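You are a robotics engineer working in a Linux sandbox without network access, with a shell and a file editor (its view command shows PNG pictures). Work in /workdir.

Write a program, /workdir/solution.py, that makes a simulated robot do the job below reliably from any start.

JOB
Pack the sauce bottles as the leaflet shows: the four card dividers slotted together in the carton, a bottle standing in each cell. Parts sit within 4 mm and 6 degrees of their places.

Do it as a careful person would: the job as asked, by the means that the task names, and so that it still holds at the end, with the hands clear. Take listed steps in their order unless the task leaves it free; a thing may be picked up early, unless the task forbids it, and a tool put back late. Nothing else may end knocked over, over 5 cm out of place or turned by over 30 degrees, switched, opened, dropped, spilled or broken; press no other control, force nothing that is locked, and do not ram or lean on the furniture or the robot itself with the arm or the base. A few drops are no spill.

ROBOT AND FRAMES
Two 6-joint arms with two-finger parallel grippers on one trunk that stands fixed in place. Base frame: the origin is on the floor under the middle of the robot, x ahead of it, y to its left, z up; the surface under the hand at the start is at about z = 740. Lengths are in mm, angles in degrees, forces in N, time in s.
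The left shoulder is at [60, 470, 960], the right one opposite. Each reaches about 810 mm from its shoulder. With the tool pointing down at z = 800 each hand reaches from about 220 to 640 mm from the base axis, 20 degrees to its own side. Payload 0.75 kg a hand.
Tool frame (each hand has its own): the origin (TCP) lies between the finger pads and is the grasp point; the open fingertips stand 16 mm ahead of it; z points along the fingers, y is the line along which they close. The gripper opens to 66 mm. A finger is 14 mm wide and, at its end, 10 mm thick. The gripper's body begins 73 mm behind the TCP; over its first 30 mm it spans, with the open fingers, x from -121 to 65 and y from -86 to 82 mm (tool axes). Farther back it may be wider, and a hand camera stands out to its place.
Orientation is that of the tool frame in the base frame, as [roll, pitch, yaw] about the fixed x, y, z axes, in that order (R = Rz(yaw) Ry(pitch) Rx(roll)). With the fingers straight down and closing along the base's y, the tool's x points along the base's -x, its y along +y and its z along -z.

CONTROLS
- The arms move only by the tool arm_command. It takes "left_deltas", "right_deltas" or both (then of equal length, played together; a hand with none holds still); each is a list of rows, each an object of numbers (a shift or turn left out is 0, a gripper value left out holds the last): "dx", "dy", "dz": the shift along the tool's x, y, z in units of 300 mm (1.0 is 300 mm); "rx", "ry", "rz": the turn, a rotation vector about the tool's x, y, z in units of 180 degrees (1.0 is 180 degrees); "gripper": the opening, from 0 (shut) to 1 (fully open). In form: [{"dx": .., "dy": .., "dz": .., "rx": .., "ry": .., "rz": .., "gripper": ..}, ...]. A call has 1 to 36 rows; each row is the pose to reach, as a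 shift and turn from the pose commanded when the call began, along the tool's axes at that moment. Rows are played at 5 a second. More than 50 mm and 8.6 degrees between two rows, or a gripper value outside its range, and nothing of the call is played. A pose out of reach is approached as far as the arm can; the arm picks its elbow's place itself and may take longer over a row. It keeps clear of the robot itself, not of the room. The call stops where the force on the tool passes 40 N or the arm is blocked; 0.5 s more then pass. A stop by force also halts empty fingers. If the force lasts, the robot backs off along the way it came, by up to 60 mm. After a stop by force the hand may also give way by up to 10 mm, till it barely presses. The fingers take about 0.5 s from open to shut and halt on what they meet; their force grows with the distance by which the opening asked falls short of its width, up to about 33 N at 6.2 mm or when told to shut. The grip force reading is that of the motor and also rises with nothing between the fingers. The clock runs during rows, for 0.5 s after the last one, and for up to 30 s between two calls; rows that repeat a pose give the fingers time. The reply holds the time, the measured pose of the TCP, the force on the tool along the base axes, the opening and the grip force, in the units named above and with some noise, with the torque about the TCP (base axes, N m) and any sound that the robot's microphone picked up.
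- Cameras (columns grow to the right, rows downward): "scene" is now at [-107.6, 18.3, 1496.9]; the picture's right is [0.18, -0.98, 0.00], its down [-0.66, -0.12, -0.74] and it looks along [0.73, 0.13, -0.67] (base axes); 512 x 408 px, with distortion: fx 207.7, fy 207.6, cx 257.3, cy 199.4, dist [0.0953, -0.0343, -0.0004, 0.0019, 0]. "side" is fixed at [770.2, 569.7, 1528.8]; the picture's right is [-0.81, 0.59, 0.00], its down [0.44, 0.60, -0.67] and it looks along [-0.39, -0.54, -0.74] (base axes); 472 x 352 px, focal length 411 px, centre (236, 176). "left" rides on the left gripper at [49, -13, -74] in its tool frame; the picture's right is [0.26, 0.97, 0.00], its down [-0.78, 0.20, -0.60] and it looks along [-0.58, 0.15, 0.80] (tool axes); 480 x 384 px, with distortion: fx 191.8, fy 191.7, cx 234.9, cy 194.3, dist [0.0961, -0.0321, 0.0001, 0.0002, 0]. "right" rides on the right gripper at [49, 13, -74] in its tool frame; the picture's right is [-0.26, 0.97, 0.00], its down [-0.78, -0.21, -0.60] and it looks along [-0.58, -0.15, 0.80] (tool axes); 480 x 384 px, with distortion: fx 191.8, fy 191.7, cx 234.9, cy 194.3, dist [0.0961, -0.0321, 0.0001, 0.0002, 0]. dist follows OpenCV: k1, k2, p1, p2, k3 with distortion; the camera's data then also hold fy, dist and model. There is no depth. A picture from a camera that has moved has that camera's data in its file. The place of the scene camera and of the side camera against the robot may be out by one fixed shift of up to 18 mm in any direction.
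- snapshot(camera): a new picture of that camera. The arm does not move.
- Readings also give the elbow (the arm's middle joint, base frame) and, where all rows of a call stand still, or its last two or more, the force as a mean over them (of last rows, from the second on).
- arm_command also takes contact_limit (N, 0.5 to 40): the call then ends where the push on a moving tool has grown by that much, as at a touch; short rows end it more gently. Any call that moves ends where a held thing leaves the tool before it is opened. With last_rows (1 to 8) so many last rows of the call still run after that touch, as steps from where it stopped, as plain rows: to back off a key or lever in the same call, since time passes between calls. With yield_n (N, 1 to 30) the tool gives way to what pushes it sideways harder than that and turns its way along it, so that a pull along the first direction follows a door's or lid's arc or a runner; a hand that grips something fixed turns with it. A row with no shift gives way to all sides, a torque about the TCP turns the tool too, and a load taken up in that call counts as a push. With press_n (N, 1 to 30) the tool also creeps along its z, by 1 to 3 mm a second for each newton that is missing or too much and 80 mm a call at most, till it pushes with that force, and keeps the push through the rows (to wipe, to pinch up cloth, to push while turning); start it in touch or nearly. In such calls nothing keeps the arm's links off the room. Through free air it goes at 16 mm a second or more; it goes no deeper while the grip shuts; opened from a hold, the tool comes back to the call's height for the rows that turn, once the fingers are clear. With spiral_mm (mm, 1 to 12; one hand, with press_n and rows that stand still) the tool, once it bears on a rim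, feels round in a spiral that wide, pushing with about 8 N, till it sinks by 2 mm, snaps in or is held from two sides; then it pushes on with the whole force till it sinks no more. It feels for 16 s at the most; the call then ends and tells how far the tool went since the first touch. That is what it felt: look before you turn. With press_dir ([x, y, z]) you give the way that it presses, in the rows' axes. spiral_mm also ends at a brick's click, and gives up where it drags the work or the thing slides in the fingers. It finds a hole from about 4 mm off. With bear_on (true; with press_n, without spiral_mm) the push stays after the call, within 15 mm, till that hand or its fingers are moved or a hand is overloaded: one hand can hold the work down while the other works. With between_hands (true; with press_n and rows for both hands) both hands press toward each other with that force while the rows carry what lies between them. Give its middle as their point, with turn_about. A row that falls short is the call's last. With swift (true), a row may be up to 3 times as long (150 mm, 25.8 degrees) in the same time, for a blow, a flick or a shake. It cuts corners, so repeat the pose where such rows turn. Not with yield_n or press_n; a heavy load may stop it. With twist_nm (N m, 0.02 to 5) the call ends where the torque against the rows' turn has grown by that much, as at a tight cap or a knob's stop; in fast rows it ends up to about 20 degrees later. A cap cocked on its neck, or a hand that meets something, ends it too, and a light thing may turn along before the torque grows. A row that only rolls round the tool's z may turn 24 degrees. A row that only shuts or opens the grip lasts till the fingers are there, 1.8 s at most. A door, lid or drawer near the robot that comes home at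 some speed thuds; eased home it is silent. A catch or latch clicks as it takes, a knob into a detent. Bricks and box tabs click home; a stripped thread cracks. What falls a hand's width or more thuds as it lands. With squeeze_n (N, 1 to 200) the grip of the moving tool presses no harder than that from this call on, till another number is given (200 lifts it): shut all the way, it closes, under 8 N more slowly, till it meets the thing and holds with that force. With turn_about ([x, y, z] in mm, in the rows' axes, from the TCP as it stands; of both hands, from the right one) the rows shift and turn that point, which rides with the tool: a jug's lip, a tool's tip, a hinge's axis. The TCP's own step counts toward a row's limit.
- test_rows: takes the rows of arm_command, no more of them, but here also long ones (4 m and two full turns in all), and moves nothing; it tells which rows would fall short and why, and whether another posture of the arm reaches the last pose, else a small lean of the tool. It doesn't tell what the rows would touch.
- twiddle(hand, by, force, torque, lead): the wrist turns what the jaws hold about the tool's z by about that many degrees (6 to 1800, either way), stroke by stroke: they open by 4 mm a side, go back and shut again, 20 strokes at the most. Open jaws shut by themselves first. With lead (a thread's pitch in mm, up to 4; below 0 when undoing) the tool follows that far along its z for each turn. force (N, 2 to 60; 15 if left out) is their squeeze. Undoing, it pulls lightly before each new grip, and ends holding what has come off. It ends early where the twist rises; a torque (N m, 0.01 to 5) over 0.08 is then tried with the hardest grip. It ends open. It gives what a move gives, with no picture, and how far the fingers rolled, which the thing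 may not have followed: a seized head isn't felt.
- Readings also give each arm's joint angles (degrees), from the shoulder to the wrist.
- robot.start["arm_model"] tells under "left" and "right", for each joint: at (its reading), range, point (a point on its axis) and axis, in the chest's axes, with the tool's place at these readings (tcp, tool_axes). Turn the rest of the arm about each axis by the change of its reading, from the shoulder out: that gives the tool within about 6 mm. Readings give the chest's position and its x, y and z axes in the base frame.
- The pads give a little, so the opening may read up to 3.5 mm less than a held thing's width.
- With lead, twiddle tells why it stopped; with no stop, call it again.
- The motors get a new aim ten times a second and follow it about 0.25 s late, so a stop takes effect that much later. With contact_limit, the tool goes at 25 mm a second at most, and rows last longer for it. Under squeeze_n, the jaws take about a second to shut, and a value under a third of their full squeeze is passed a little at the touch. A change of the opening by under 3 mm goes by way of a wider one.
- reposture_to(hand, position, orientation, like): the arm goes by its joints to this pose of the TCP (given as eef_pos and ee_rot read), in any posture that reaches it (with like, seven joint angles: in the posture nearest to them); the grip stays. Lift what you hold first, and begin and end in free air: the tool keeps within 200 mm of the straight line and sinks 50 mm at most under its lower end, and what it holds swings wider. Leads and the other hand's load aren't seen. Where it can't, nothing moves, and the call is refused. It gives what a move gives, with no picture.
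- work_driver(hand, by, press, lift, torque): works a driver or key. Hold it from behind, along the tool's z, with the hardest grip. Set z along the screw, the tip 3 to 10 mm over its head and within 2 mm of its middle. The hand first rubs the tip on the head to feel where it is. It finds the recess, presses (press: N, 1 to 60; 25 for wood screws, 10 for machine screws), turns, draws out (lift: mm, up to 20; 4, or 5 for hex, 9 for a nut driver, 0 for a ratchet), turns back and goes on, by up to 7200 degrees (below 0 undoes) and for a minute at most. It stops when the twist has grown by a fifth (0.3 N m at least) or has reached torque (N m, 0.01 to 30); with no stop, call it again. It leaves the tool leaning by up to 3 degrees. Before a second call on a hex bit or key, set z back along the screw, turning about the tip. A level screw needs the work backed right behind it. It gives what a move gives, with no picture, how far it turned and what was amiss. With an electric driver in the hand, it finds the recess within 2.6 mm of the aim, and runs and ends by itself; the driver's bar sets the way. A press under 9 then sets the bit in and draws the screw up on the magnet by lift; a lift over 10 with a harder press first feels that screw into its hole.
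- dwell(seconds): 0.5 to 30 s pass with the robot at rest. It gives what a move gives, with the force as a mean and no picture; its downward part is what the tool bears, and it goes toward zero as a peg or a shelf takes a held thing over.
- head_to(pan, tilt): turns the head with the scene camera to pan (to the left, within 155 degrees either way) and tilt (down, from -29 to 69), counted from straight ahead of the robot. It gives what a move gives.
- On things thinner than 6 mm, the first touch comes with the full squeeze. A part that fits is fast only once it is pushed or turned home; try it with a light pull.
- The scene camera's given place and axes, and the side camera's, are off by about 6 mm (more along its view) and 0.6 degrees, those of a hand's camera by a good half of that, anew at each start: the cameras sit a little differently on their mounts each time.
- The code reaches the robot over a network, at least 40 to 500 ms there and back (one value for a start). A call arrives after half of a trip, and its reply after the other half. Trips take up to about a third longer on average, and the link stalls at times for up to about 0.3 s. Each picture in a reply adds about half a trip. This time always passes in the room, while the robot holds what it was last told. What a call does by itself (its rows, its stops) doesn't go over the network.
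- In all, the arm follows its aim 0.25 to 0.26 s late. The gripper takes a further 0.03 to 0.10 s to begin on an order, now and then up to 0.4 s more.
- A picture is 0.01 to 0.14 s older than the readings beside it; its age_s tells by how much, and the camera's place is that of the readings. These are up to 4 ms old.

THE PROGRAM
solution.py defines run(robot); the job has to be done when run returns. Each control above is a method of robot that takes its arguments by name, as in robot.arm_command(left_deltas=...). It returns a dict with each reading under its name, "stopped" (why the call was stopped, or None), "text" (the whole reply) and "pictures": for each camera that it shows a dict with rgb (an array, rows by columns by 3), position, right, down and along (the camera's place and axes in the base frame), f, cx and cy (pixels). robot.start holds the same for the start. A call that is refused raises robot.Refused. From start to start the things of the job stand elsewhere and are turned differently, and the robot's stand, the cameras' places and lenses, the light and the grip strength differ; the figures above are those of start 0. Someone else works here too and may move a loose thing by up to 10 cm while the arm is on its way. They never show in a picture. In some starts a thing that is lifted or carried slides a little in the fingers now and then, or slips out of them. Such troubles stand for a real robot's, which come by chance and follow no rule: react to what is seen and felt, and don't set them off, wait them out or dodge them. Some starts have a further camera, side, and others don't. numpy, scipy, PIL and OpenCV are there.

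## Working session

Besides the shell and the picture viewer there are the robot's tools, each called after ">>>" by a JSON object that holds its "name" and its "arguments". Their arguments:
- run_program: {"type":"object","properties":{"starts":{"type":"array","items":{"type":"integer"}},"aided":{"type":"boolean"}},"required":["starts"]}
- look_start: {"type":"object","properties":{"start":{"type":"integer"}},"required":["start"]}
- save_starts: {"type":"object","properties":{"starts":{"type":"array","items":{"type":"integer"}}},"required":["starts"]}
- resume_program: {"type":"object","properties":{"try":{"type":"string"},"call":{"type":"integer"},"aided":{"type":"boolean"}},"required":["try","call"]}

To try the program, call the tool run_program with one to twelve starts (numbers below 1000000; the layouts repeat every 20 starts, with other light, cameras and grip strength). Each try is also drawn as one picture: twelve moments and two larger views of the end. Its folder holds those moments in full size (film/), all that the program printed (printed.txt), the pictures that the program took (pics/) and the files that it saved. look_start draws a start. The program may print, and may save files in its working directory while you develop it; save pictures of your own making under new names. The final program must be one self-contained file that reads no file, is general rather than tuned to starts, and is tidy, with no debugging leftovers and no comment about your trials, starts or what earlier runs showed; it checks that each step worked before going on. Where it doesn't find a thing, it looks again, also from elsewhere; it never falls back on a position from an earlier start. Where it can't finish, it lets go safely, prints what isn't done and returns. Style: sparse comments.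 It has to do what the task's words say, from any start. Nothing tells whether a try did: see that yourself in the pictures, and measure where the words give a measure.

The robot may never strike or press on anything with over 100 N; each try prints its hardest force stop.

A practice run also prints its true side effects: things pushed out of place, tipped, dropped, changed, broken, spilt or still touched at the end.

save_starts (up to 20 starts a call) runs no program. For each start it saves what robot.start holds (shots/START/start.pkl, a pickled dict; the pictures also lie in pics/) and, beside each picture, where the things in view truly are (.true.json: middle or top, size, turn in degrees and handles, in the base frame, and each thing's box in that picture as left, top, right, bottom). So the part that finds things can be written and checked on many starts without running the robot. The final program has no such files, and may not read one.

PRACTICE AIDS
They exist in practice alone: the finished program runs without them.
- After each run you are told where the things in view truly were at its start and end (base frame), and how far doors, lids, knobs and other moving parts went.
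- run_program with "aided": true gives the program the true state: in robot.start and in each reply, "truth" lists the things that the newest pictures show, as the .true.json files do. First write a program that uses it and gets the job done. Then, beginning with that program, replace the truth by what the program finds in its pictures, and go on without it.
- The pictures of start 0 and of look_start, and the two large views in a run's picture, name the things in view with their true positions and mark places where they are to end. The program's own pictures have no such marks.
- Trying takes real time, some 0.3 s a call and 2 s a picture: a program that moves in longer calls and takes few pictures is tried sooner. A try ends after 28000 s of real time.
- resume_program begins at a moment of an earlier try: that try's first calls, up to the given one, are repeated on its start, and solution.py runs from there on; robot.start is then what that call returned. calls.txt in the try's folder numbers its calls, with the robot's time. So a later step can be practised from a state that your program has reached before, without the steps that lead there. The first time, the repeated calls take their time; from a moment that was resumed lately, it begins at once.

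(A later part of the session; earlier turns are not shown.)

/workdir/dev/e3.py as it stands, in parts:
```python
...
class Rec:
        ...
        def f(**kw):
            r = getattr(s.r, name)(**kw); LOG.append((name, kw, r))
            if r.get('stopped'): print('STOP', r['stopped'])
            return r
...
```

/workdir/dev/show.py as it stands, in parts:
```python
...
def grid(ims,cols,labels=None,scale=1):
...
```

```bash
cd /workdir/dev; cat p3_world.py dbg.py e3.py
```

```text
class Trouble(Exception):
    pass


class Belief:
    """Joint Gaussian estimate of the arms' errors, the cameras' mounts and the things' places."""

    def __init__(self):
        self.x, self.P, self.slots = np.zeros(0), np.zeros((0, 0)), {}

    def reset(self, key, spread):
        if key not in self.slots:
            self.slots[key] = np.arange(len(self.x), len(self.x) + len(spread))
            self.x, self.P = np.pad(self.x, (0, len(spread))), np.pad(self.P, (0, len(spread)))
        i = self.slots[key]
        self.x[i], self.P[i], self.P[:, i] = 0, 0, 0
        self.P[i, i] = np.square(spread)

    def loosen(self, key, spread):
        i = self.slots[key]
        self.P[i, i] += np.square(spread)

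    def fade(self, key, keep, spread):
        i = self.slots[key]
        self.x[i] *= keep
        self.P[i] *= keep
        self.P[:, i] *= keep
        self.P[i, i] += (1 - keep ** 2) * np.square(spread)

    def __getitem__(self, key):
        return self.x[self.slots[key]]

    def linear(self, function, keys):
        """A pose that depends on the state, and its slopes."""
        T = function()
        back, H = inv(T), np.zeros((6, len(self.x)))
        for i in {i for key in keys for i in self.slots[key]}:
            self.x[i] += 0.01
            H[:, i] = untwist(back @ function()) / 0.01
            self.x[i] -= 0.01
        return T, H

    def absorb(self, function, H, fit):
        gain = self.P @ H.T
        for _ in range(2):
            self.x += gain @ np.linalg.solve(fit.cov, untwist(inv(function()) @ fit.T))
        self.P -= gain @ fit.info @ np.linalg.solve(np.eye(6) + fit.cov @ fit.info, gain.T)
        self.P = (self.P + self.P.T) / 2


class Thing:
    """A rigid thing that stands in the room, or rides in a hand."""

    def __init__(self, belief, name, shape):
        self.belief, self.name, self.shape = belief, name, shape
        self.arm, self.base = None, np.eye(4)

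    def place(self, T, spread, arm=None):
        self.arm, self.base = arm, T
        self.belief.reset(self.name, spread)

    def local(self):
        return self.base @ twist(self.belief[self.name])

    def keys(self):
        return [self.name] + (self.arm.keys if self.arm else [])

    def pose(self):
        return self.arm.pose() @ self.local() if self.arm else self.local()

    @property
    def at(self):
        return self.pose()[:3, 3]


class Arm:
    OPEN = 66.0
    WOBBLE = np.array([1.2, 1.2, 1.2, 0.5, 0.5, 0.5])

    def __init__(self, robot, side, belief):
        self.robot, self.side, self.belief = robot, side, belief
        self.kin = Kinematics(robot.start, side)
        k = -self.kin.sign
        self.mount = pose(Rotation.from_euler("xyz", [-36.67, 0, 90 - 14.85 * k], degrees=True).as_matrix(),
                          [48.6, -12.9 * k, -73.9])
        self.keys = [side + name for name in (" joints", " sag", " wobble", " mount")]
        spreads = ([0.6, 0.6, 0.9, 2, 2, 2], [0, 0.08, 0.15, 1.5, 1.5, 0], self.WOBBLE, [3, 3, 3, 0.35, 0.35, 0.35])
        for key, spread in zip(self.keys, spreads):
            belief.reset(key, spread)
        self.load, self.opening, self.held = 0.0, self.OPEN, None
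        # How far each joint trails its command when it last ran backward (row 0) or forward (row 1).
        self.trail = np.array([[0.33, 1.0, 0.75, 0.3, 0.2, 0.33], [-0.33, -0.5, -0.25, -0.3, -0.35, -0.33]])
        self.q = None
        self.take(robot.start)
        self.command, self.aim = self.read.copy(), self.q.copy()

    def take(self, reply):
        s = self.side
        self.gap, self.force = reply[s + "_finger_gap"], np.array(reply[s + "_force"])
        self.set_reading(pose(Rotation.from_euler("xyz", reply[s + "_ee_rot"], degrees=True).as_matrix(), reply[s + "_eef_pos"]))

    def set_reading(self, T):
        q = self.kin.inverse(T)
        if q is None:
            raise Trouble("the %s arm is at the end of its reach" % self.side)
        if self.q is not None:
            self.belief.fade(self.keys[2], np.exp(-norm(q - self.q) / 60), self.WOBBLE)
        self.read, self.q = T, q

    def pose(self, q=None):
        """Where the tool truly is at these joint readings."""
        q = self.q if q is None else q
        offset, sag, wobble = (self.belief[key] for key in self.keys[:3])
        return self.kin.forward(q + offset + sag * self.kin.weight(q, self.load)) @ twist(wobble)

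    def camera_in_hand(self):
        return self.mount @ twist(self.belief[self.keys[3]])

    def camera(self):
        return self.pose() @ self.camera_in_hand()

    def joints_for(self, T):
        """The joint readings at which the tool is truly at T."""
        reading = T
        for _ in range(4):
            reading = self.within_reach(reading)
            q = self.kin.inverse(reading)
            reading = reading @ inv(self.pose(q)) @ T
        return self.kin.inverse(self.within_reach(reading))

    def within_reach(self, T):
        excess = self.kin.stretch(T) - 604.0
        if excess <= 0:
            return T
        return shift(*(-excess * unit(T[:3, 3] - T[:3, 2] * self.kin.HAND - self.kin.shoulder))) @ T

    def snapshot(self):
        view = View(self.robot.snapshot(camera=self.side)["pictures"][self.side])
        self.set_reading(view.given @ inv(self.mount))
        return view

    def line(self, start, T, speed):
        A, B = self.kin.forward(start), self.kin.forward(self.joints_for(T))
        step = untwist(inv(A) @ B)
        count = int(max(norm(step[:3]) / speed, norm(step[3:]) / (0.3 * speed)) * 5) + 1
        return [self.kin.inverse(self.within_reach(blend(A, B, (i + 1) / count))) for i in range(count)]

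    def arc(self, start, T, speed):
        """A path that is straight in the joints and doesn't sink below its ends."""
        end = self.joints_for(T)
        A, B = self.kin.forward(start), self.kin.forward(end)
        count = int(max(norm(A[:3, 3] - B[:3, 3]) / speed, norm(end - start) / (0.3 * speed)) * 5) + 1
        path = []
        for t in np.linspace(0, 1, count + 1)[1:]:
            C = self.kin.forward(start + (end - start) * t)
            C[2, 3] = max(C[2, 3], A[2, 3] + (B[2, 3] - A[2, 3]) * t)
            path.append(self.kin.inverse(self.within_reach(C)))
        return path

    def play(self, path, opening=None, rest=0, **options):
        """Runs through joint readings, leading each joint by what its friction makes it trail."""
        if opening is not None:
            self.opening = opening
        start, last, lag, poses = self.q, self.q, self.q - self.aim, []
        ways = np.zeros(6)
        for q in path:
            moved = np.abs(q - last) > 0.04
            ways = np.where(moved, np.sign(q - last), ways)
            lag = np.where(ways > 0, self.trail[1], np.where(ways < 0, self.trail[0], lag))
            last = np.where(moved, q, last)
            poses.append(self.within_reach(self.kin.forward(q - lag)))
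        self.send((poses or [self.command]) + (poses or [self.command])[-1:] * rest, **options)
        return start, ways

    def send(self, poses, **options):
        steps, last = [], self.command
        for T in poses:
            move = untwist(inv(last) @ T)
            count = int(max(norm(move[:3]) / 48, norm(move[3:]) / 8.3)) + 1
            steps += [blend(last, T, (i + 1) / count) for i in range(count)]
            last = T
        self.stopped = None
        while steps and not self.stopped:
            rows, count = [], 0
            for T in steps[:36]:
                move = untwist(inv(self.command) @ T)
                if norm(move[3:]) > 170:
                    break
                values = np.r_[move[:3] / 300, move[3:] / 180, self.opening / self.OPEN]
                rows.append(dict(zip(("dx", "dy", "dz", "rx", "ry", "rz", "gripper"), values.tolist())))
            reply = self.robot.arm_command(**{self.side + "_deltas": rows}, **options)
            self.command, steps = steps[len(rows) - 1], steps[len(rows):]
            self.take(reply)
            self.stopped = reply["stopped"]
            if "the measured one" in reply["text"]:
                self.command = self.read.copy()
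            self.aim = self.kin.inverse(self.command)

    def learn(self, start, ways):
        for j in np.nonzero((self.q - start) * ways > 0.3)[0]:
            row = int(ways[j] > 0)
            surprise = np.clip(self.q[j] - self.aim[j] - self.trail[row, j], -0.5, 0.5)
            self.trail[row, j] += 0.35 * surprise
            self.trail[1 - row, j] += 0.1 * surprise

    def go(self, *targets, speed=60.0, opening=None, free=True, curved=False, **options):
        path = []
        for T in targets:
            path += (self.arc if curved else self.line)(path[-1] if path else self.q, T, speed)
        if speed > 70 and len(path) > 1:
            path[-1:] = [path[-2] + (path[-1] - path[-2]) * t for t in (0.7, 0.93, 1.0)]
        run = self.play(path, opening, **options)
        if free and not self.stopped:
            self.learn(*run)

    def miss(self, T, point=(0, 0, 0)):
        now = self.pose()
        return apply(T, point) - apply(now, point), norm(untwist(inv(now) @ T)[3:])

    def settle(self, T, within=1.0, point=(0, 0, 0), tries=4):
        for _ in range(tries):
            offset, angle = self.miss(T, point)
            if norm(offset[:2]) < within and abs(offset[2]) < 2.5 * within and angle < within:
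                return True
            self.go(T, speed=25)
        return False

    def grip(self, opening, rows=3, **options):
        self.play([], opening, rest=rows - 1, **options)


import pickle
def overlay(view, fits, scale=2, gamma=.7):
    im = cv2.resize((255 * (view.rgb[..., ::-1] / 255.) ** gamma).astype(np.uint8), None, fx=scale, fy=scale, interpolation=cv2.INTER_CUBIC)
    for f in fits:
        if not hasattr(f, 'points'): continue
        uv = (view.pix(apply(f.T, f.points)) + .5) * scale - .5
        for p, w in zip(uv, f.support):
            cv2.circle(im, tuple(np.round(p * 16).astype(int).tolist()), 14, (0, 255, 0) if w > .4 else (255, 0, 255), -1, cv2.LINE_AA, 4)
    return im
np.set_printoptions(precision=2, suppress=True, linewidth=170)
import time
LOG = []
class Rec:
    def __init__(s, robot): s.r = robot; s.start = robot.start; s.Refused = robot.Refused; LOG.append(('start', {}, robot.start))
    def __getattr__(s, name):
        def f(**kw):
            r = getattr(s.r, name)(**kw); LOG.append((name, kw, r))
            if r.get('stopped'): print('STOP', r['stopped'])
            return r
        return f
NP = [0]
def save(view, fits, tag):
    NP[0] += 1
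    cv2.imwrite('o%02d_%s.png' % (NP[0], tag), overlay(view, fits))
def see(B, arm, view, thing, others=(), tag=''):
    f = lambda: inv(arm.camera()) @ thing.pose()
    T, H = B.linear(f, arm.keys + thing.keys())
    t0 = time.time()
    rel = [(o.shape, inv(arm.camera()) @ o.pose()) for o in others]
    fit = Fit(view, thing.shape, T, H @ B.P @ H.T, lambda T: rel)
    print('  see', tag, thing.name, 'score %.2f n %d' % (fit.score, fit.count), untwist(inv(T) @ fit.T), 'sd', np.sqrt(np.diag(inv(fit.info + inv(fit.cov)))), '%.1fs' % (time.time() - t0))
    if fit.score > .35: B.absorb(f, H, fit)
    return fit
def look(B, arm, things, tag, calib=False):
    view = arm.snapshot(); fits = []
    if calib:
        f = lambda: inv(arm.camera_in_hand())
        T, H = B.linear(f, arm.keys[3:])
        fit = Fit(view, Fingers(arm.gap), T, H @ B.P @ H.T); B.absorb(f, H, fit); fits.append(fit)
        print('mount', fit.score, B[arm.keys[3]])
    Fingers(arm.gap).hide(view, inv(arm.camera_in_hand()))
    for t in things: fits.append(see(B, arm, view, t, [o for o in things if o is not t], tag))
    save(view, fits, tag)
def rack_boxes(cards):
    boxes = [((-62, -85, 0), (62, 85, RACK_FLOOR), WARM)]
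    for x in (-50, 50):
        for a, b in ((-85, -69.5), (-65.5, -24.5), (-20.5, 20.5), (24.5, 65.5), (69.5, 85)):
            boxes.append(((x - 8, a, RACK_FLOOR), (x + 8, b, 30), WARM))
    for k in cards: boxes += turned(card_boxes(k < 2), shift(0, (k - 1.5) * 45, RACK_FLOOR))
    return boxes
def rep(arm, T, tag):
    o, a = arm.miss(T); print(tag, 'miss', o, '%.1f' % a, 'lag', arm.q - arm.aim, 'F', arm.force, 'gap', arm.gap)
def run(robot):
    try: main(Rec(robot))
    finally: pickle.dump(LOG, open('log.pkl', 'wb'))
def main(robot):
    B = Belief(); L, R = Arm(robot, 'left', B), Arm(robot, 'right', B)
    tr = {t['name']: t for t in robot.start['truth']}
    box = Thing(B, 'box', Blocks(carton_boxes())); t = tr['bottle carton']
    box.place(pose(rz(wrap(t['yaw'], 90)), t['centre'][:2] + [740]), [1, 1, 0, 0, 0, .5])
    rack = Thing(B, 'rack', Blocks(rack_boxes(range(4)))); t = tr['divider holder']
    rack.place(pose(rz(t['yaw']), t['centre'][:2] + [740]), [1, 1, 0, 0, 0, .5])
    by = heading(box.pose()[:3, 0]); ryaw = t['yaw']
    L.go(hand_pose(box.at + [0, 60, 230], by - 90, 10), speed=150, curved=True); look(B, L, [box, rack], 'box', True)
    R.go(hand_pose(box.at + [-130, -150, 230], 45, 0), speed=150, curved=True); look(B, R, [box, rack], 'boxR', True)
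    left = [0, 1, 2, 3]; inside = []
    for k in range(3):
        lean = 20
        C = rack.pose() @ shift(0, (k - 1.5) * 45, 6)
        G = hand_pose([0, 0, 72], 0, lean) @ shift(0, 0, -6)
        L.go(shift(0, 0, 70) @ C @ G, speed=150, curved=True, opening=30); rep(L, shift(0, 0, 70) @ C @ G, 'pre'); look(B, L, [rack, box], 'rack')
        C = rack.pose() @ shift(0, (k - 1.5) * 45, 6)
        L.go(shift(0, 0, 30) @ C @ G); rep(L, shift(0, 0, 30) @ C @ G, 'pre2'); look(B, L, [rack, box], 'rack')
        C = rack.pose() @ shift(0, (k - 1.5) * 45, 6)
        L.go(C @ G, speed=30); rep(L, C @ G, 'at'); L.settle(C @ G); rep(L, C @ G, 'at')
        L.grip(0); rep(L, C @ G, 'shut')
        card = Thing(B, 'card%d' % k, Blocks(card_boxes(k < 2)))
        loc = inv(L.pose()) @ C
        card.place(loc, [1.5, 1.5, 1.5, 2, 1.5, 2], L); left.remove(k); rack.shape = Blocks(rack_boxes(left))
        L.go(shift(0, 0, 40) @ C @ G, shift(0, 0, 125) @ C @ G, speed=50); rep(L, shift(0, 0, 125) @ C @ G, 'up'); look(B, L, [card, rack, box], 'held')
        slot = pose(rz(-90), [(23, -23)[k], 0, BOX_FLOOR]) if k < 2 else pose(rz(0), [0, 23, BOX_FLOOR])
        tgt = lambda h: shift(0, 0, h) @ box.pose() @ slot @ inv(card.local())
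        L.go(tgt(120), speed=120, curved=True); rep(L, tgt(120), 'over'); look(B, L, [box, card], 'over'); look(B, R, [box, card], 'overR')
        L.go(tgt(104), speed=25); L.settle(tgt(104), .8); rep(L, tgt(104), 'rim'); look(B, L, [box, card], 'rim'); look(B, R, [box, card], 'rimR')
        L.settle(tgt(104), .8)
        for h in (94, 85, 77, 68, 55, 42, 30, 18, 8, 0, -5, -10):
            L.go(tgt(h), speed=25, free=False); rep(L, tgt(h), 'h%d' % h)
            if h in (85, 42, 0): look(B, L, [box, card], 'in'); look(B, R, [box, card], 'inR')
            if L.miss(tgt(h))[0][2] < -8: break
        L.go(tgt(0), speed=25); L.grip(16)
        inside += turned(card_boxes(k < 2), slot); box.shape = Blocks(carton_boxes() + inside)
        L.go(shift(0, 0, 100) @ L.pose()); look(B, L, [box], 'done')
        print(L.trail, B[L.keys[0]], B[L.keys[1]])
    # drag the carton by its near wall
    R.go(hand_pose([300, -300, 1000], 0), speed=150, curved=True)
    W = lambda z, d=0: shift(-d, 0, 0) @ box.pose() @ hand_pose([-76.5, 0, z], -90, 0)
    L.go(W(160), speed=150, curved=True, opening=30); L.go(W(104), speed=30); L.grip(0); rep(L, W(104), 'wall')
    for d in (10, 30, 70): L.go(W(104, d), speed=25); rep(L, W(104, d), 'drag')
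    L.grip(20); L.go(W(200, 70))
```

```bash
cd /workdir; ls runs/005_start6 | head -80; cat dev/show.py; cat runs/005_start6/printed.txt | cut -c1-200 | head -150
```

```text
calls.txt
film
film.png
log.pkl
o01_box.png
o02_boxR.png
o03_rack.png
o04_rack.png
o05_held.png
o06_over.png
o07_overR.png
o08_rim.png
o09_rimR.png
o10_in.png
o11_inR.png
o12_in.png
o13_inR.png
o14_in.png
o15_inR.png
o16_done.png
o17_rack.png
o18_rack.png
o19_held.png
o20_over.png
o21_overR.png
o22_rim.png
o23_rimR.png
o24_in.png
o25_inR.png
o26_in.png
o27_inR.png
o28_in.png
o29_inR.png
o30_done.png
o31_rack.png
o32_rack.png
o33_held.png
o34_over.png
o35_overR.png
o36_rim.png
o37_rimR.png
o38_in.png
o39_inR.png
o40_in.png
o41_inR.png
o42_in.png
o43_inR.png
o44_done.png
pics
printed.txt
solution.py
import sys,pickle,cv2,numpy as np
def grid(ims,cols,labels=None,scale=1):
    out=[]
    for i,im in enumerate(ims):
        im=np.ascontiguousarray(im)
        if scale!=1: im=cv2.resize(im,None,fx=scale,fy=scale,interpolation=cv2.INTER_CUBIC)
        if labels: cv2.putText(im,str(labels[i]),(4,16),0,0.55,(0,255,255),1,cv2.LINE_AA)
        out.append(im)
    h=max(i.shape[0] for i in out); w=max(i.shape[1] for i in out)
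    out=[cv2.copyMakeBorder(i,0,h-i.shape[0],0,w-i.shape[1],0) for i in out]
    while len(out)%cols: out.append(np.zeros_like(out[0]))
    return np.vstack([np.hstack(out[i:i+cols]) for i in range(0,len(out),cols)])
if __name__=='__main__':
    log=pickle.load(open(sys.argv[1]+'/log.pkl','rb'))
    cols=int(sys.argv[2]); scale=float(sys.argv[3]); tags=sys.argv[4:]
    ims=[];lab=[]
    for t,r in log:
        if t in tags:
            for c,p in r['pictures'].items():
                im=(255*(p['rgb'][...,::-1]/255.)**0.7).astype(np.uint8)
                ims.append(im);lab.append(t)
    cv2.imwrite('/workdir/pics/v.png',grid(ims,cols,lab,scale))
mount 0.8796990043042427 [ 2.04  0.87  4.28  0.1  -0.64  0.72]
  see box box score 0.68 n 749 [  8.02  -6.25 -11.41   0.17  -1.84  -1.26] sd [0.35 0.29 0.49 0.19 0.32 0.19] 0.4s
  see box rack score 0.92 n 71 [-0.72  2.27  0.74  0.11  0.19 -0.5 ] sd [0.22 0.41 0.62 0.26 0.13 0.2 ] 0.1s
mount 0.9105802279300791 [ 3.57 -2.93 -0.87  0.07  0.34  0.26]
  see boxR box score 0.82 n 435 [-9.13 -0.83 -7.9   0.27  1.25  0.2 ] sd [0.91 0.44 0.85 0.28 0.46 0.29] 0.4s
  see boxR rack score 0.63 n 58 [-0.25  0.73  0.43  0.03  0.14 -0.2 ] sd [0.55 1.15 0.93 0.45 0.22 0.3 ] 0.1s
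pre miss [-0.92  2.06 -4.58] 0.7 lag [ 0.21  0.56 -0.44  0.41  0.39 -0.3 ] F [ 4.4 -5.  -1.9] gap 29.8
  see rack rack score 0.90 n 405 [ 3.83 -2.   -0.71 -0.21  0.04 -0.89] sd [0.33 0.26 0.23 0.16 0.25 0.16] 0.4s
  see rack box score 0.34 n 352 [ 1.25  0.16 -1.87  0.52 -0.02  0.33] sd [0.45 0.34 0.34 0.11 0.14 0.2 ] 0.1s
pre2 miss [-0.44  1.19 -1.24] 0.5 lag [-0.37 -0.69 -0.2   0.48 -0.01 -0.15] F [ 1.8 -0.9  2.9] gap 29.8
  see rack rack score 0.87 n 249 [ 0.54  0.14  0.04  0.01  0.03 -0.  ] sd [0.89 0.17 0.13 0.1  0.21 0.13] 0.2s
  see rack box score 0.47 n 319 [ 1.21  0.46 -0.6   0.17  0.    0.36] sd [0.39 0.61 0.27 0.08 0.1  0.19] 0.1s
at miss [ 0.21  0.84 -0.16] 0.3 lag [-0.33 -0.51 -0.35  0.56  0.37 -0.52] F [1.  0.5 2.9] gap 29.8
at miss [ 0.21  0.84 -0.16] 0.3 lag [-0.33 -0.51 -0.35  0.56  0.37 -0.52] F [1.  0.5 2.9] gap 29.8
shut miss [-0.12  1.47 -0.07] 0.5 lag [-0.36 -0.48 -0.27  1.15  0.09 -0.79] F [0.6 0.6 5.3] gap 2.0
up miss [ 0.98  1.39 -2.21] 0.8 lag [-0.28  0.53  0.69  0.74 -0.17 -1.18] F [ 0.6  0.5 -4.1] gap 2.0
  see held card0 score 0.67 n 27 [-0.15  2.53  2.01  0.04  1.86 -0.37] sd [1.56 0.25 1.25 0.3  1.22 0.45] 0.1s
  see held rack score 0.91 n 290 [ 0.52  1.05 -1.29 -0.05  0.11 -0.62] sd [0.42 0.33 0.4  0.18 0.24 0.18] 0.2s
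  see held box score 0.93 n 142 [ 0.26 -0.12 -1.34  0.3  -0.06 -0.02] sd [0.33 0.3  0.58 0.19 0.16 0.21] 0.1s
over miss [-1.83  0.34  0.37] 0.8 lag [-0.34 -0.46  0.34  0.07  0.08 -0.66] F [-8.4  9.5 -1. ] gap 2.0
  see over box score 0.79 n 351 [ 1.28 -1.45  3.67 -0.49  0.04  0.08] sd [0.28 0.38 0.29 0.26 0.25 0.17] 0.1s
  see over card0 score 0.42 n 35 [ 0.01  0.04 -0.19  0.01 -0.02 -0.03] sd [1.48 0.22 1.18 0.26 1.2  0.38] 0.0s
  see overR box score 0.77 n 364 [ 0.08 -0.04  0.06  0.03 -0.05  0.06] sd [0.64 0.32 0.68 0.17 0.37 0.18] 0.1s
  see overR card0 score 0.27 n 226 [ 3.16  0.76  0.8  -0.26 -1.74 -0.5 ] sd [0.68 0.64 0.55 0.43 0.41 0.32] 0.1s
rim miss [-1.23  1.04  1.13] 0.3 lag [ 0.35  1.1   0.13 -0.26  0.35  0.27] F [ 1.3 -2.8 -3. ] gap 2.0
  see rim box score 0.80 n 348 [-0.03 -0.33  0.21 -0.09  0.09 -0.02] sd [0.23 0.35 0.23 0.22 0.21 0.14] 0.2s
  see rim card0 score 0.39 n 36 [-0.01  0.   -0.06 -0.01 -0.01 -0.  ] sd [1.45 0.2  1.15 0.24 1.19 0.35] 0.0s
  see rimR box score 0.78 n 345 [ 0.08 -0.04  0.03 -0.02 -0.03  0.01] sd [0.53 0.26 0.58 0.15 0.33 0.15] 0.1s
  see rimR card0 score 0.26 n 224 [ 3.09  0.46  1.2  -0.17 -1.46 -0.38] sd [0.69 0.56 0.55 0.4  0.43 0.29] 0.1s
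h94 miss [-0.65 -1.09  2.04] 0.5 lag [ 0.16 -0.33 -0.5  -0.16  0.51  0.3 ] F [-1.2  1.2  1.7] gap 2.0
h85 miss [-0.13 -0.46  1.47] 0.7 lag [-0.43 -0.5  -0.21  0.28  0.15  0.24] F [0.5 0.5 3.1] gap 2.0
  see in box score 0.75 n 295 [ 0.08 -0.61  0.31 -0.08  0.07 -0.11] sd [0.2  0.4  0.18 0.21 0.21 0.13] 0.1s
  see in card0 score 0.39 n 30 [-0.01  0.   -0.03 -0.   -0.    0.  ] sd [1.44 0.2  1.13 0.23 1.19 0.34] 0.0s
  see inR box score 0.74 n 337 [-0.19 -0.22  0.12 -0.02  0.16  0.  ] sd [0.48 0.24 0.52 0.13 0.3  0.13] 0.1s
  see inR card0 score 0.28 n 194 [ 2.83  0.16  1.14 -0.02 -1.67 -0.38] sd [0.74 0.49 0.6  0.39 0.48 0.28] 0.1s
h77 miss [ 1.25 -0.45  2.16] 0.4 lag [-0.25 -0.55 -0.08 -0.23  0.18  0.26] F [-1.4  1.4  3. ] gap 2.0
h68 miss [ 1.25 -0.01  2.69] 0.3 lag [ 0.4  -0.52  0.03  0.01 -0.07  0.2 ] F [ 1.7 -2.1  1.6] gap 2.0
h55 miss [0.22 0.54 1.21] 0.4 lag [ 0.35 -0.43 -0.39  0.01  0.15  0.35] F [-0.3 -0.4  3.5] gap 2.0
h42 miss [0.66 0.12 1.54] 0.4 lag [ 0.35 -0.52 -0.15  0.08  0.02  0.21] F [-3.5  2.2  1. ] gap 2.0
  see in box score 0.59 n 223 [ 0.14 -1.42  0.24 -0.39 -0.17 -0.17] sd [0.13 0.39 0.15 0.2  0.21 0.14] 0.2s
  see in card0 score 0.96 n 23 [ 0.01  0.13 -1.09 -0.08 -0.52 -0.17] sd [1.1  0.18 1.01 0.22 0.96 0.29] 0.0s
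  see inR box score 0.69 n 383 [-0.16 -0.12  0.08 -0.02  0.03 -0.02] sd [0.47 0.23 0.46 0.12 0.3  0.12] 0.1s
  see inR card0 score 0.26 n 156 [ 1.21 -0.03  1.19 -0.04 -1.12 -0.23] sd [0.89 0.45 0.61 0.39 0.56 0.29] 0.0s
h30 miss [-0.83 -1.23  2.82] 0.6 lag [-0.5  -0.15 -0.67  0.34  0.64  0.15] F [-2.5  2.4  3.3] gap 2.0
h18 miss [-1.46 -0.11  0.69] 0.3 lag [-0.45 -0.3  -0.74  0.04  0.44  0.11] F [ 0.9 -1.   3. ] gap 2.0
h8 miss [-1.05 -0.18  0.35] 0.3 lag [-0.43 -0.41 -0.61  0.04  0.4   0.15] F [ 1.7 -1.4  2.9] gap 2.0
h0 miss [-1.43  0.06 -3.96] 0.4 lag [-0.41 -0.75 -0.86 -0.21  0.88  0.46] F [0.6 0.5 7.7] gap 2.0
  see in box score 0.54 n 132 [ 0.95 -1.28  1.06 -0.15 -0.12  0.29] sd [0.18 0.29 0.16 0.18 0.22 0.17] 0.1s
  see in card0 score 0.46 n 23 [ 0.    0.02 -0.17  0.02 -0.02 -0.04] sd [1.1  0.18 0.98 0.21 0.95 0.29] 0.0s
  see inR box score 0.61 n 433 [-0.02 -0.22  0.17 -0.02  0.06 -0.01] sd [0.44 0.22 0.41 0.12 0.29 0.12] 0.1s
  see inR card0 score 0.23 n 121 [ 0.24 -0.05  0.62  0.07 -0.59 -0.13] sd [0.97 0.49 0.67 0.4  0.62 0.31] 0.0s
h-5 miss [-0.84  0.07 -6.97] 0.2 lag [-0.43 -1.13 -0.71  0.02  1.08  0.07] F [-5.2  5.1 10. ] gap 2.0
h-10 miss [ -1.93   2.31 -10.56] 0.8 lag [-0.41 -1.34 -0.92  0.26  0.88  0.03] F [-1.4  1.7 13.1] gap 2.0
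  see done box score 0.76 n 415 [ 0.33  0.58 -0.51  0.16 -0.06 -0.07] sd [0.2  0.33 0.23 0.2  0.17 0.15] 0.2s
[[ 0.28  0.92  0.39  0.24  0.39 -0.1 ]
 [-0.34 -0.49 -0.46  0.03  0.03 -0.51]] [-0.83 -1.41  0.69  1.56  1.33  1.52] [ 0.    0.02 -0.05  0.04  1.03  0.  ]
pre miss [-0.48  2.74 -1.72] 0.7 lag [ 0.35  0.78 -0.42  0.68  0.19 -0.27] F [ 5.4 -4.8 -1.1] gap 30.0
  see rack rack score 0.91 n 338 [ 2.6   0.24 -0.29 -0.11 -0.13 -0.67] sd [0.42 0.23 0.26 0.15 0.27 0.14] 0.3s
  see rack box score 0.41 n 400 [ 0.87  0.28 -1.72  0.51  0.07  0.29] sd [0.35 0.38 0.36 0.11 0.14 0.15] 0.2s
pre2 miss [ 0.48  1.41 -0.48] 0.6 lag [-0.36 -0.6  -0.28  0.96  0.17 -0.38] F [2.3 0.2 2.2] gap 30.0
  see rack rack score 0.81 n 264 [-0.24  0.49 -0.08  0.06  0.04 -0.22] sd [0.24 0.16 0.16 0.11 0.19 0.12] 0.3s
  see rack box score 0.53 n 330 [ 0.21 -0.15  0.55 -0.14  0.02  0.08] sd [0.31 0.29 0.24 0.07 0.1  0.14] 0.2s
at miss [-0.44  1.83 -1.3 ] 0.5 lag [ 0.26 -0.55 -0.57  1.06  0.49 -0.52] F [ 1.2 -1.6  2.5] gap 30.0
at miss [-0.4   0.52 -1.72] 0.6 lag [ 0.21  0.59 -0.35  0.68  0.21 -0.28] F [ 6.6 -4.2 -3.8] gap 30.0
shut miss [ 0.4   0.44 -2.  ] 0.7 lag [ 0.22  0.44 -0.14  0.89  0.11 -0.46] F [ 2.7 -2.2 -0.1] gap 1.5
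up miss [0.17 0.17 0.36] 0.3 lag [ 0.14  0.62  0.69  0.72 -0.18 -0.82] F [ 0.8 -1.5 -4.1] gap 1.5
  see held card1 score 0.78 n 24 [ 0.01  2.65 -0.06 -0.08 -0.06 -0.31] sd [1.55 0.27 1.27 0.33 1.37 0.44] 0.1s
  see held rack score 0.94 n 243 [ 0.11  2.15 -0.04  0.23  0.07 -0.21] sd [0.4  0.25 0.42 0.18 0.24 0.15] 0.2s
  see held box score 0.73 n 152 [-0.78 -0.42 -0.84  0.15 -0.03 -0.19] sd [0.29 0.31 0.59 0.19 0.16 0.17] 0.1s
over miss [-3.06  0.11  1.98] 0.9 lag [-0.34 -0.16 -0.02 -0.1   0.43 -0.13] F [-7.6  9.1 -1.4] gap 1.5
  see over box score 0.79 n 468 [ 0.5   0.22  0.24 -0.03  0.02  0.26] sd [0.25 0.29 0.27 0.23 0.19 0.15] 0.2s
  see over card1 score 0.67 n 35 [ 0.    0.03 -0.08  0.05  0.08 -0.05] sd [1.54 0.23 1.09 0.27 1.2  0.37] 0.0s
  see overR box score 0.66 n 363 [ 0.1  -0.36  0.05 -0.03  0.05 -0.01] sd [0.43 0.23 0.39 0.12 0.28 0.11] 0.2s
  see overR card1 score 0.33 n 167 [ 2.39  0.5   2.74 -0.39 -0.75 -0.04] sd [0.58 0.45 0.44 0.35 0.34 0.28] 0.1s
rim miss [-1.32 -1.02  2.27] 0.6 lag [ 0.34  0.89  0.46 -0.3  -0.14  0.18] F [ 4.3 -6.1 -2.7] gap 1.5
  see rim box score 0.78 n 469 [ 0.06 -0.26  0.12 -0.02  0.05 -0.01] sd [0.22 0.28 0.23 0.21 0.17 0.14] 0.2s
  see rim card1 score 0.62 n 38 [ 0.37 -0.01 -0.14 -0.03  0.26  0.06] sd [1.22 0.21 1.   0.24 0.98 0.31] 0.0s
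  see rimR box score 0.75 n 320 [ 0.02 -0.21  0.07 -0.02  0.06  0.01] sd [0.4  0.2  0.37 0.11 0.27 0.11] 0.1s
  see rimR card1 score 0.32 n 143 [ 1.83  0.54  2.63 -0.47 -1.3  -0.21] sd [0.64 0.42 0.44 0.32 0.39 0.26] 0.1s
h94 miss [-1.31 -0.46  0.44] 0.5 lag [ 0.32 -0.46 -0.26 -0.25 -0.01  0.34] F [ 0.3 -2.   2.1] gap 1.5
h85 miss [-1.56 -0.28 -0.08] 0.6 lag [ 0.34 -0.44 -0.4  -0.33  0.09  0.54] F [ 0.5 -1.5  3.3] gap 1.5
  see in box score 0.81 n 477 [ 0.14 -0.12 -0.07  0.04  0.08 -0.01] sd [0.2  0.28 0.2  0.19 0.15 0.13] 0.2s
  see in card1 score 0.63 n 36 [ 0.03 -0.   -0.06 -0.01  0.06  0.01] sd [1.14 0.2  0.95 0.23 0.95 0.3 ] 0.0s
  see inR box score 0.70 n 345 [ 0.   -0.13  0.07 -0.01  0.04  0.01] sd [0.39 0.19 0.35 0.11 0.27 0.1 ] 0.1s
  see inR card1 score 0.33 n 140 [ 0.68  0.22  2.03 -0.3  -0.97 -0.18] sd [0.72 0.4  0.46 0.32 0.41 0.26] 0.1s
h77 miss [-1.4  -0.56 -0.76] 0.7 lag [ 0.34 -0.61 -0.22 -0.38 -0.03  0.61] F [0.  0.1 3.7] gap 1.5
h68 miss [-0.67 -0.53 -0.33] 0.5 lag [ 0.34 -0.58 -0.18 -0.07  0.06  0.42] F [ 0.2 -0.7  3.6] gap 1.5
h55 miss [-1.09 -0.52 -1.05] 0.5 lag [ 0.35 -0.56 -0.4  -0.27  0.29  0.53] F [ 0.8 -1.   2.6] gap 1.5
h42 miss [-1.83 -0.09 -0.89] 0.7 lag [ 0.35 -0.41 -0.64 -0.36  0.36  0.74] F [ 0.3 -1.5  3.7] gap 1.5
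  see in box score 0.67 n 247 [ 1.   -0.92  0.43 -0.08  0.14  0.19] sd [0.15 0.25 0.14 0.18 0.15 0.14] 0.2s
  see in card1 score 0.79 n 27 [-0.07 -0.02  0.11 -0.    0.06  0.03] sd [1.11 0.19 0.92 0.22 0.94 0.29] 0.0s
  see inR box score 0.58 n 398 [ 0.08 -0.1   0.13 -0.01 -0.01  0.01] sd [0.39 0.19 0.34 0.1  0.27 0.1 ] 0.1s
  see inR card1 score 0.25 n 97 [ 0.98 -0.05  2.51 -0.26 -1.57 -0.31] sd [0.98 0.37 0.52 0.34 0.51 0.28] 0.0s
h30 miss [-1.16  0.58 -0.4 ] 0.2 lag [ 0.32 -0.31 -0.7  -0.08  0.4   0.13] F [-0.1 -1.7  3.1] gap 1.5
h18 miss [-1.4   0.51 -0.64] 0.3 lag [ 0.34 -0.33 -0.73 -0.16  0.43  0.32] F [ 0.2 -1.   3.3] gap 1.5
h8 miss [-1.61  0.33 -0.67] 0.3 lag [ 0.3  -0.38 -0.62 -0.08  0.29  0.25] F [-0.1 -1.8  2.9] gap 1.5
h0 miss [-1.45  0.33 -1.01] 0.3 lag [ 0.27 -0.36 -0.76 -0.09  0.55  0.3 ] F [ 1.2 -1.2  2.9] gap 1.5
  see in box score 0.62 n 142 [ 1.15 -0.93  0.06 -0.05  0.37  0.08] sd [0.1  0.21 0.1  0.14 0.12 0.09] 0.1s
  see in card1 score 0.95 n 22 [-0.01  0.01 -0.07 -0.    0.03  0.  ] sd [1.09 0.19 0.89 0.22 0.93 0.28] 0.0s
  see inR box score 0.45 n 531 [ 0.06 -0.08  0.1  -0.    0.    0.01] sd [0.4  0.21 0.34 0.1  0.26 0.1 ] 0.2s
  see inR card1 score 0.39 n 79 [ 2.21 -0.27  3.5   0.02 -3.12 -0.68] sd [0.99 0.43 0.54 0.35 0.58 0.27] 0.0s
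h-5 miss [-2.53  4.02 -8.94] 1.2 lag [-0.28 -1.1  -0.01  0.42 -0.14 -0.51] F [-6.3  9.1  7.9] gap 1.5
  see done box score 0.70 n 527 [ 2.56 -3.26 -0.21 -0.61 -0.38  0.39] sd [0.26 0.28 0.27 0.21 0.19 0.15] 0.2s
[[ 0.3   0.93  0.17  0.17  0.37 -0.11]
 [-0.34 -0.38 -0.44  0.17  0.25 -0.27]] [-0.8  -1.8   1.04  1.54  1.13  1.73] [ 0.    0.04 -0.05  0.1   0.95  0.  ]
pre miss [-3.09  3.14 -0.67] 0.9 lag [ 0.3   1.05 -0.65  0.65  0.31 -0.1 ] F [ 7.  -4.3 -1.6] gap 29.8
  see rack rack score 0.94 n 244 [ 0.88  0.94  0.57  0.08 -0.09 -0.85] sd [0.3  0.19 0.31 0.15 0.3  0.12] 0.1s
  see rack box score 0.35 n 436 [ 0.13 -0.15 -0.42  0.14  0.04  0.12] sd [0.31 0.32 0.52 0.16 0.14 0.14] 0.1s
pre2 miss [-0.7   1.03 -0.72] 0.2 lag [-0.35 -0.33 -0.68  0.56  0.46 -0.15] F [ 1.6 -0.8  3.4] gap 29.8
  see rack rack score 0.91 n 206 [ 0.9   1.14  0.06  0.09 -0.09 -0.16] sd [0.29 0.13 0.17 0.1  0.19 0.1 ] 0.2s
  see rack box score 0.45 n 362 [ 0.12 -0.11 -0.5   0.14  0.04  0.11] sd [0.28 0.31 0.27 0.08 0.09 0.13] 0.2s
at miss [ 0.24  0.97 -1.05] 0.3 lag [-0.26 -0.47 -0.56  0.77  0.54 -0.13] F [ 0.6 -0.5  3.3] gap 29.8
at miss [ 0.24  0.97 -1.05] 0.3 lag [-0.26 -0.47 -0.56  0.77  0.54 -0.13] F [ 0.6 -0.5  3.3] gap 29.8
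shut miss [0.45 1.41 0.46] 0.4 lag [-0.24 -0.37 -0.3   1.21  0.02 -0.73] F [ 3.4 -1.7  5.2] gap 1.8
up miss [2.13 2.57 1.7 ] 1.0 lag [-0.13  0.77  0.95  1.18 -0.36 -1.4 ] F [ 0.7  0.1 -4.6] gap 1.8
  see held card2 score 0.69 n 26 [-0.    2.34  0.15 -0.04  0.13 -0.85] sd [1.54 0.3  1.33 0.33 1.44 0.43] 0.1s
  see held rack score 0.92 n 121 [-0.25  0.1   0.24  0.01  0.05 -0.61] sd [0.37 0.23 0.55 0.22 0.26 0.19] 0.1s
  see held box score 0.19 n 116 [-0.3  -0.44  1.26 -0.4  -0.04 -0.1 ] sd [0.58 0.34 0.67 0.21 0.22 0.21] 0.1s
over miss [-2.23 -1.62  0.36] 1.0 lag [-0.35 -0.34  0.37  0.18 -0.09 -0.59] F [-5.5 11.8 -2. ] gap 1.8
  see over box score 0.69 n 418 [ 8.28  1.37  0.65  0.02 -0.74  1.03] sd [0.46 0.31 0.3  0.27 0.27 0.16] 0.3s
  see over card2 score 0.59 n 33 [ 0.32  0.04  0.24  0.11  0.28 -0.01] sd [1.45 0.25 1.08 0.23 1.15 0.35] 0.0s
  see overR box score 0.19 n 510 [ 0.13 -0.07  0.2   0.    0.04 -0.01] sd [0.4  0.24 0.32 0.1  0.24 0.1 ] 0.2s
  see overR card2 score 0.37 n 137 [ 0.23 -0.14 -3.05 -0.07 -0.4   0.02] sd [1.53 0.48 0.55 0.36 0.36 0.29] 0.1s
rim miss [-1.02  0.18 -0.53] 0.3 lag [-0.27  0.98 -0.78  0.24  0.3  -0.03] F [ 5.7 -8.4  0.4] gap 1.8
  see rim box score 0.73 n 423 [-0.09 -0.26  0.1  -0.14  0.22  0.2 ] sd [0.37 0.25 0.24 0.23 0.21 0.13] 0.2s
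  see rim card2 score 0.49 n 36 [ 0.06 -0.    0.09 -0.01  0.09  0.05] sd [1.41 0.23 0.52 0.19 0.45 0.2 ] 0.0s
  see rimR box score 0.16 n 483 [ 0.21 -0.11  0.19 -0.   -0.01 -0.02] sd [0.4  0.26 0.31 0.11 0.23 0.1 ] 0.2s
  see rimR card2 score 0.35 n 132 [ 0.27 -0.29 -0.36  0.14 -0.07  0.01] sd [1.46 0.42 0.52 0.32 0.32 0.25] 0.0s
h94 miss [-1.52 -0.24  0.03] 0.6 lag [ 0.36 -0.2  -0.77 -0.06  0.39 -0.47] F [ 0.7 -1.   3.2] gap 1.8
h85 miss [-1.8  -0.74 -0.11] 0.5 lag [ 0.36 -0.34 -0.55 -0.05  0.21 -0.39] F [ 0.7 -1.6  2.7] gap 1.8
  see in box score 0.65 n 405 [ 0.32 -0.07  0.15 -0.08  0.11  0.18] sd [0.36 0.23 0.22 0.22 0.2  0.13] 0.2s
  see in card2 score 0.49 n 35 [ 0.01 -0.01  0.08  0.01  0.06  0.03] sd [1.39 0.23 0.5  0.18 0.44 0.18] 0.0s
  see inR box score 0.11 n 461 [ 0.22 -0.1   0.18 -0.   -0.02 -0.02] sd [0.4  0.27 0.31 0.11 0.23 0.1 ] 0.2s
  see inR card2 score 0.17 n 125 [ 0.22 -0.38 -0.41  0.22 -0.12  0.05] sd [1.44 0.38 0.52 0.3  0.36 0.25] 0.0s
h77 miss [-1.52  0.29 -1.28] 0.4 lag [ 0.33 -0.28 -0.91  0.13  0.44 -0.51] F [ 0.2 -1.7  3.1] gap 1.8
h68 miss [-2.49 -0.45 -0.31] 0.6 lag [ 0.29 -0.08 -1.06 -0.05  0.61 -0.31] F [ 0.5 -0.2  3. ] gap 1.8
h55 miss [-1.91  0.22 -0.02] 0.4 lag [-0.38 -0.24 -0.77  0.19  0.18 -0.42] F [ 0.9 -0.4  2.6] gap 1.8
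h42 miss [-1.78  0.65 -0.42] 0.4 lag [-0.38 -0.24 -0.87  0.31  0.23 -0.38] F [ 0.9 -0.8  2.8] gap 1.8
  see in box score 0.45 n 345 [ 1.47 -2.    0.22 -0.27 -0.03  0.03] sd [0.38 0.2  0.2  0.22 0.2  0.14] 0.2s
  see in card2 score 1.00 n 26 [-0.1  -0.01  0.25  0.04  0.14  0.04] sd [1.03 0.22 0.47 0.18 0.43 0.17] 0.0s
  see inR box score 0.09 n 546 [ 0.18 -0.05  0.14  0.   -0.03 -0.01] sd [0.41 0.29 0.31 0.11 0.22 0.1 ] 0.2s
  see inR card2 score 0.08 n 101 [ 0.09  0.02  0.04 -0.   -0.03 -0.01] sd [1.1  0.37 0.53 0.3  0.41 0.24] 0.0s
h30 miss [-0.79  0.21  0.28] 0.3 lag [-0.37 -0.04 -1.16  0.31  0.81 -0.49] F [ 0.8 -0.5  3.2] gap 1.8
h18 miss [-0.95  0.51  0.03] 0.3 lag [-0.39 -0.28 -0.73  0.22  0.25 -0.29] F [ 1.8 -0.6  2.8] gap 1.8
h8 miss [-0.81  0.14 -0.31] 0.5 lag [-0.35 -0.46 -0.43  0.08  0.03 -0.08] F [ 1.7 -0.5  2.9] gap 1.8
h0 miss [-0.47  0.16  0.  ] 0.1 lag [-0.36 -0.31 -0.71  0.03  0.36  0.02] F [0.3 1.  3.4] gap 1.8
  see in box score 0.41 n 181 [-0.95 -0.41 -0.01 -0.01  0.18  0.14] sd [0.25 0.19 0.17 0.19 0.15 0.19] 0.2s
  see in card2 score 1.00 n 24 [-0.13 -0.01  0.15  0.04  0.07  0.  ] sd [1.03 0.22 0.44 0.17 0.42 0.16] 0.0s
  see inR box score 0.08 n 632 [ 0.15 -0.04  0.13  0.    0.01 -0.  ] sd [0.41 0.3  0.31 0.11 0.22 0.11] 0.2s
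  see inR card2 score 0.03 n 84 [ 0.   -0.06 -0.05  0.    0.02  0.01] sd [1.12 0.41 0.5  0.28 0.4  0.27] 0.0s
```

View /workdir/runs/005_start6/film.png

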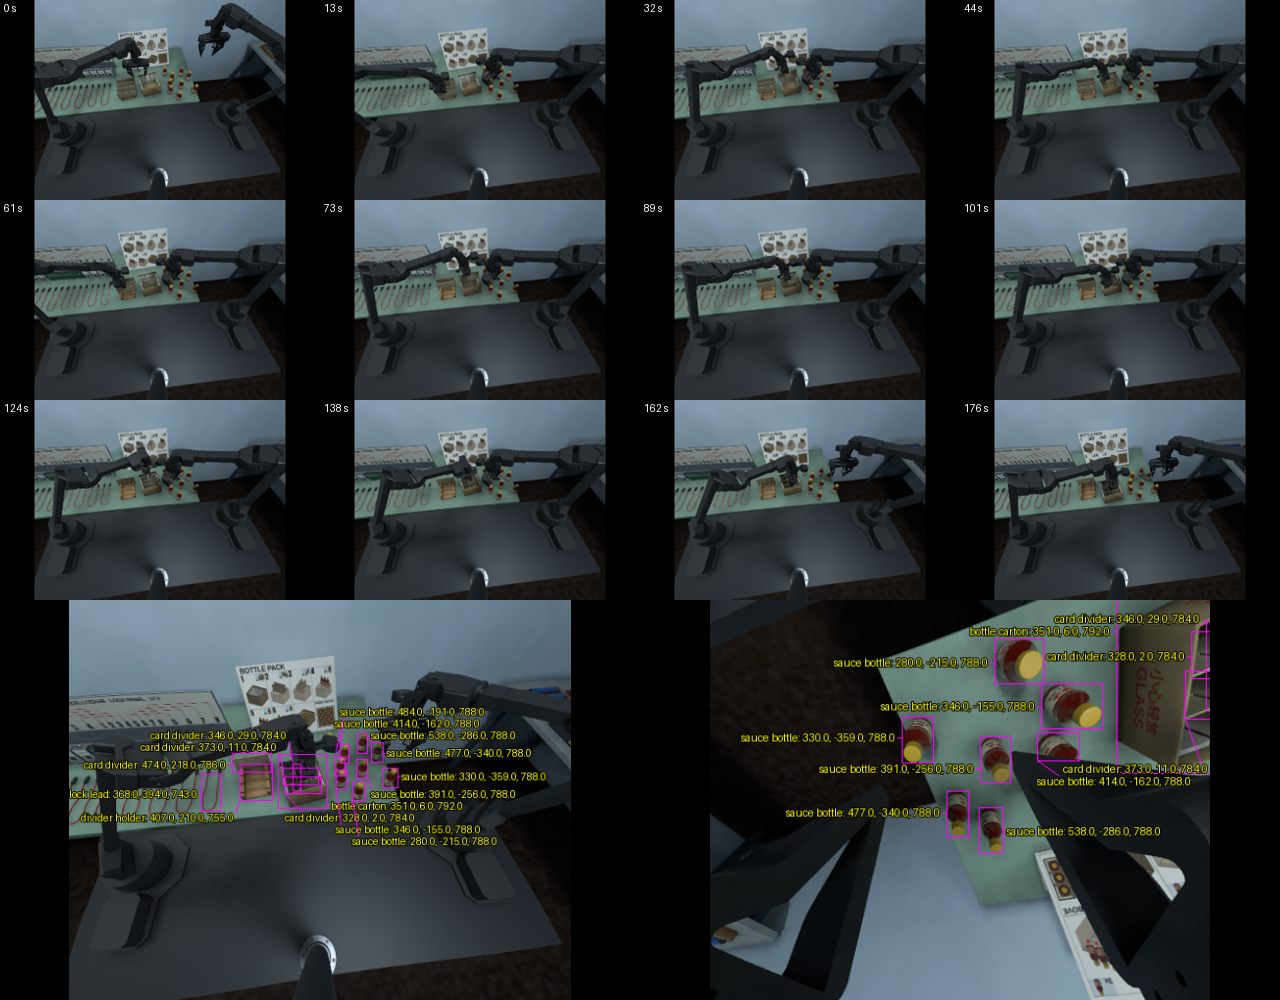

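```bash
cd /workdir; cat > dev/g.py <<'E'
import sys,cv2,glob
sys.path.insert(0,'/workdir/dev')
from show import grid
cols=int(sys.argv[1]); sc=float(sys.argv[2])
fs=[f for a in sys.argv[3:] for f in sorted(glob.glob(a))]
ims=[cv2.resize(cv2.imread(f),None,fx=sc,fy=sc,interpolation=cv2.INTER_AREA if sc<1 else cv2.INTER_CUBIC) for f in fs]
cv2.imwrite('/workdir/pics/v.png',grid(ims,cols,[f.split('/')[-1][:-4] for f in fs]))
E
python dev/g.py 2 0.9 runs/005_start6/o0{4,5,8,9}_* 
```

```text
(no output)
```

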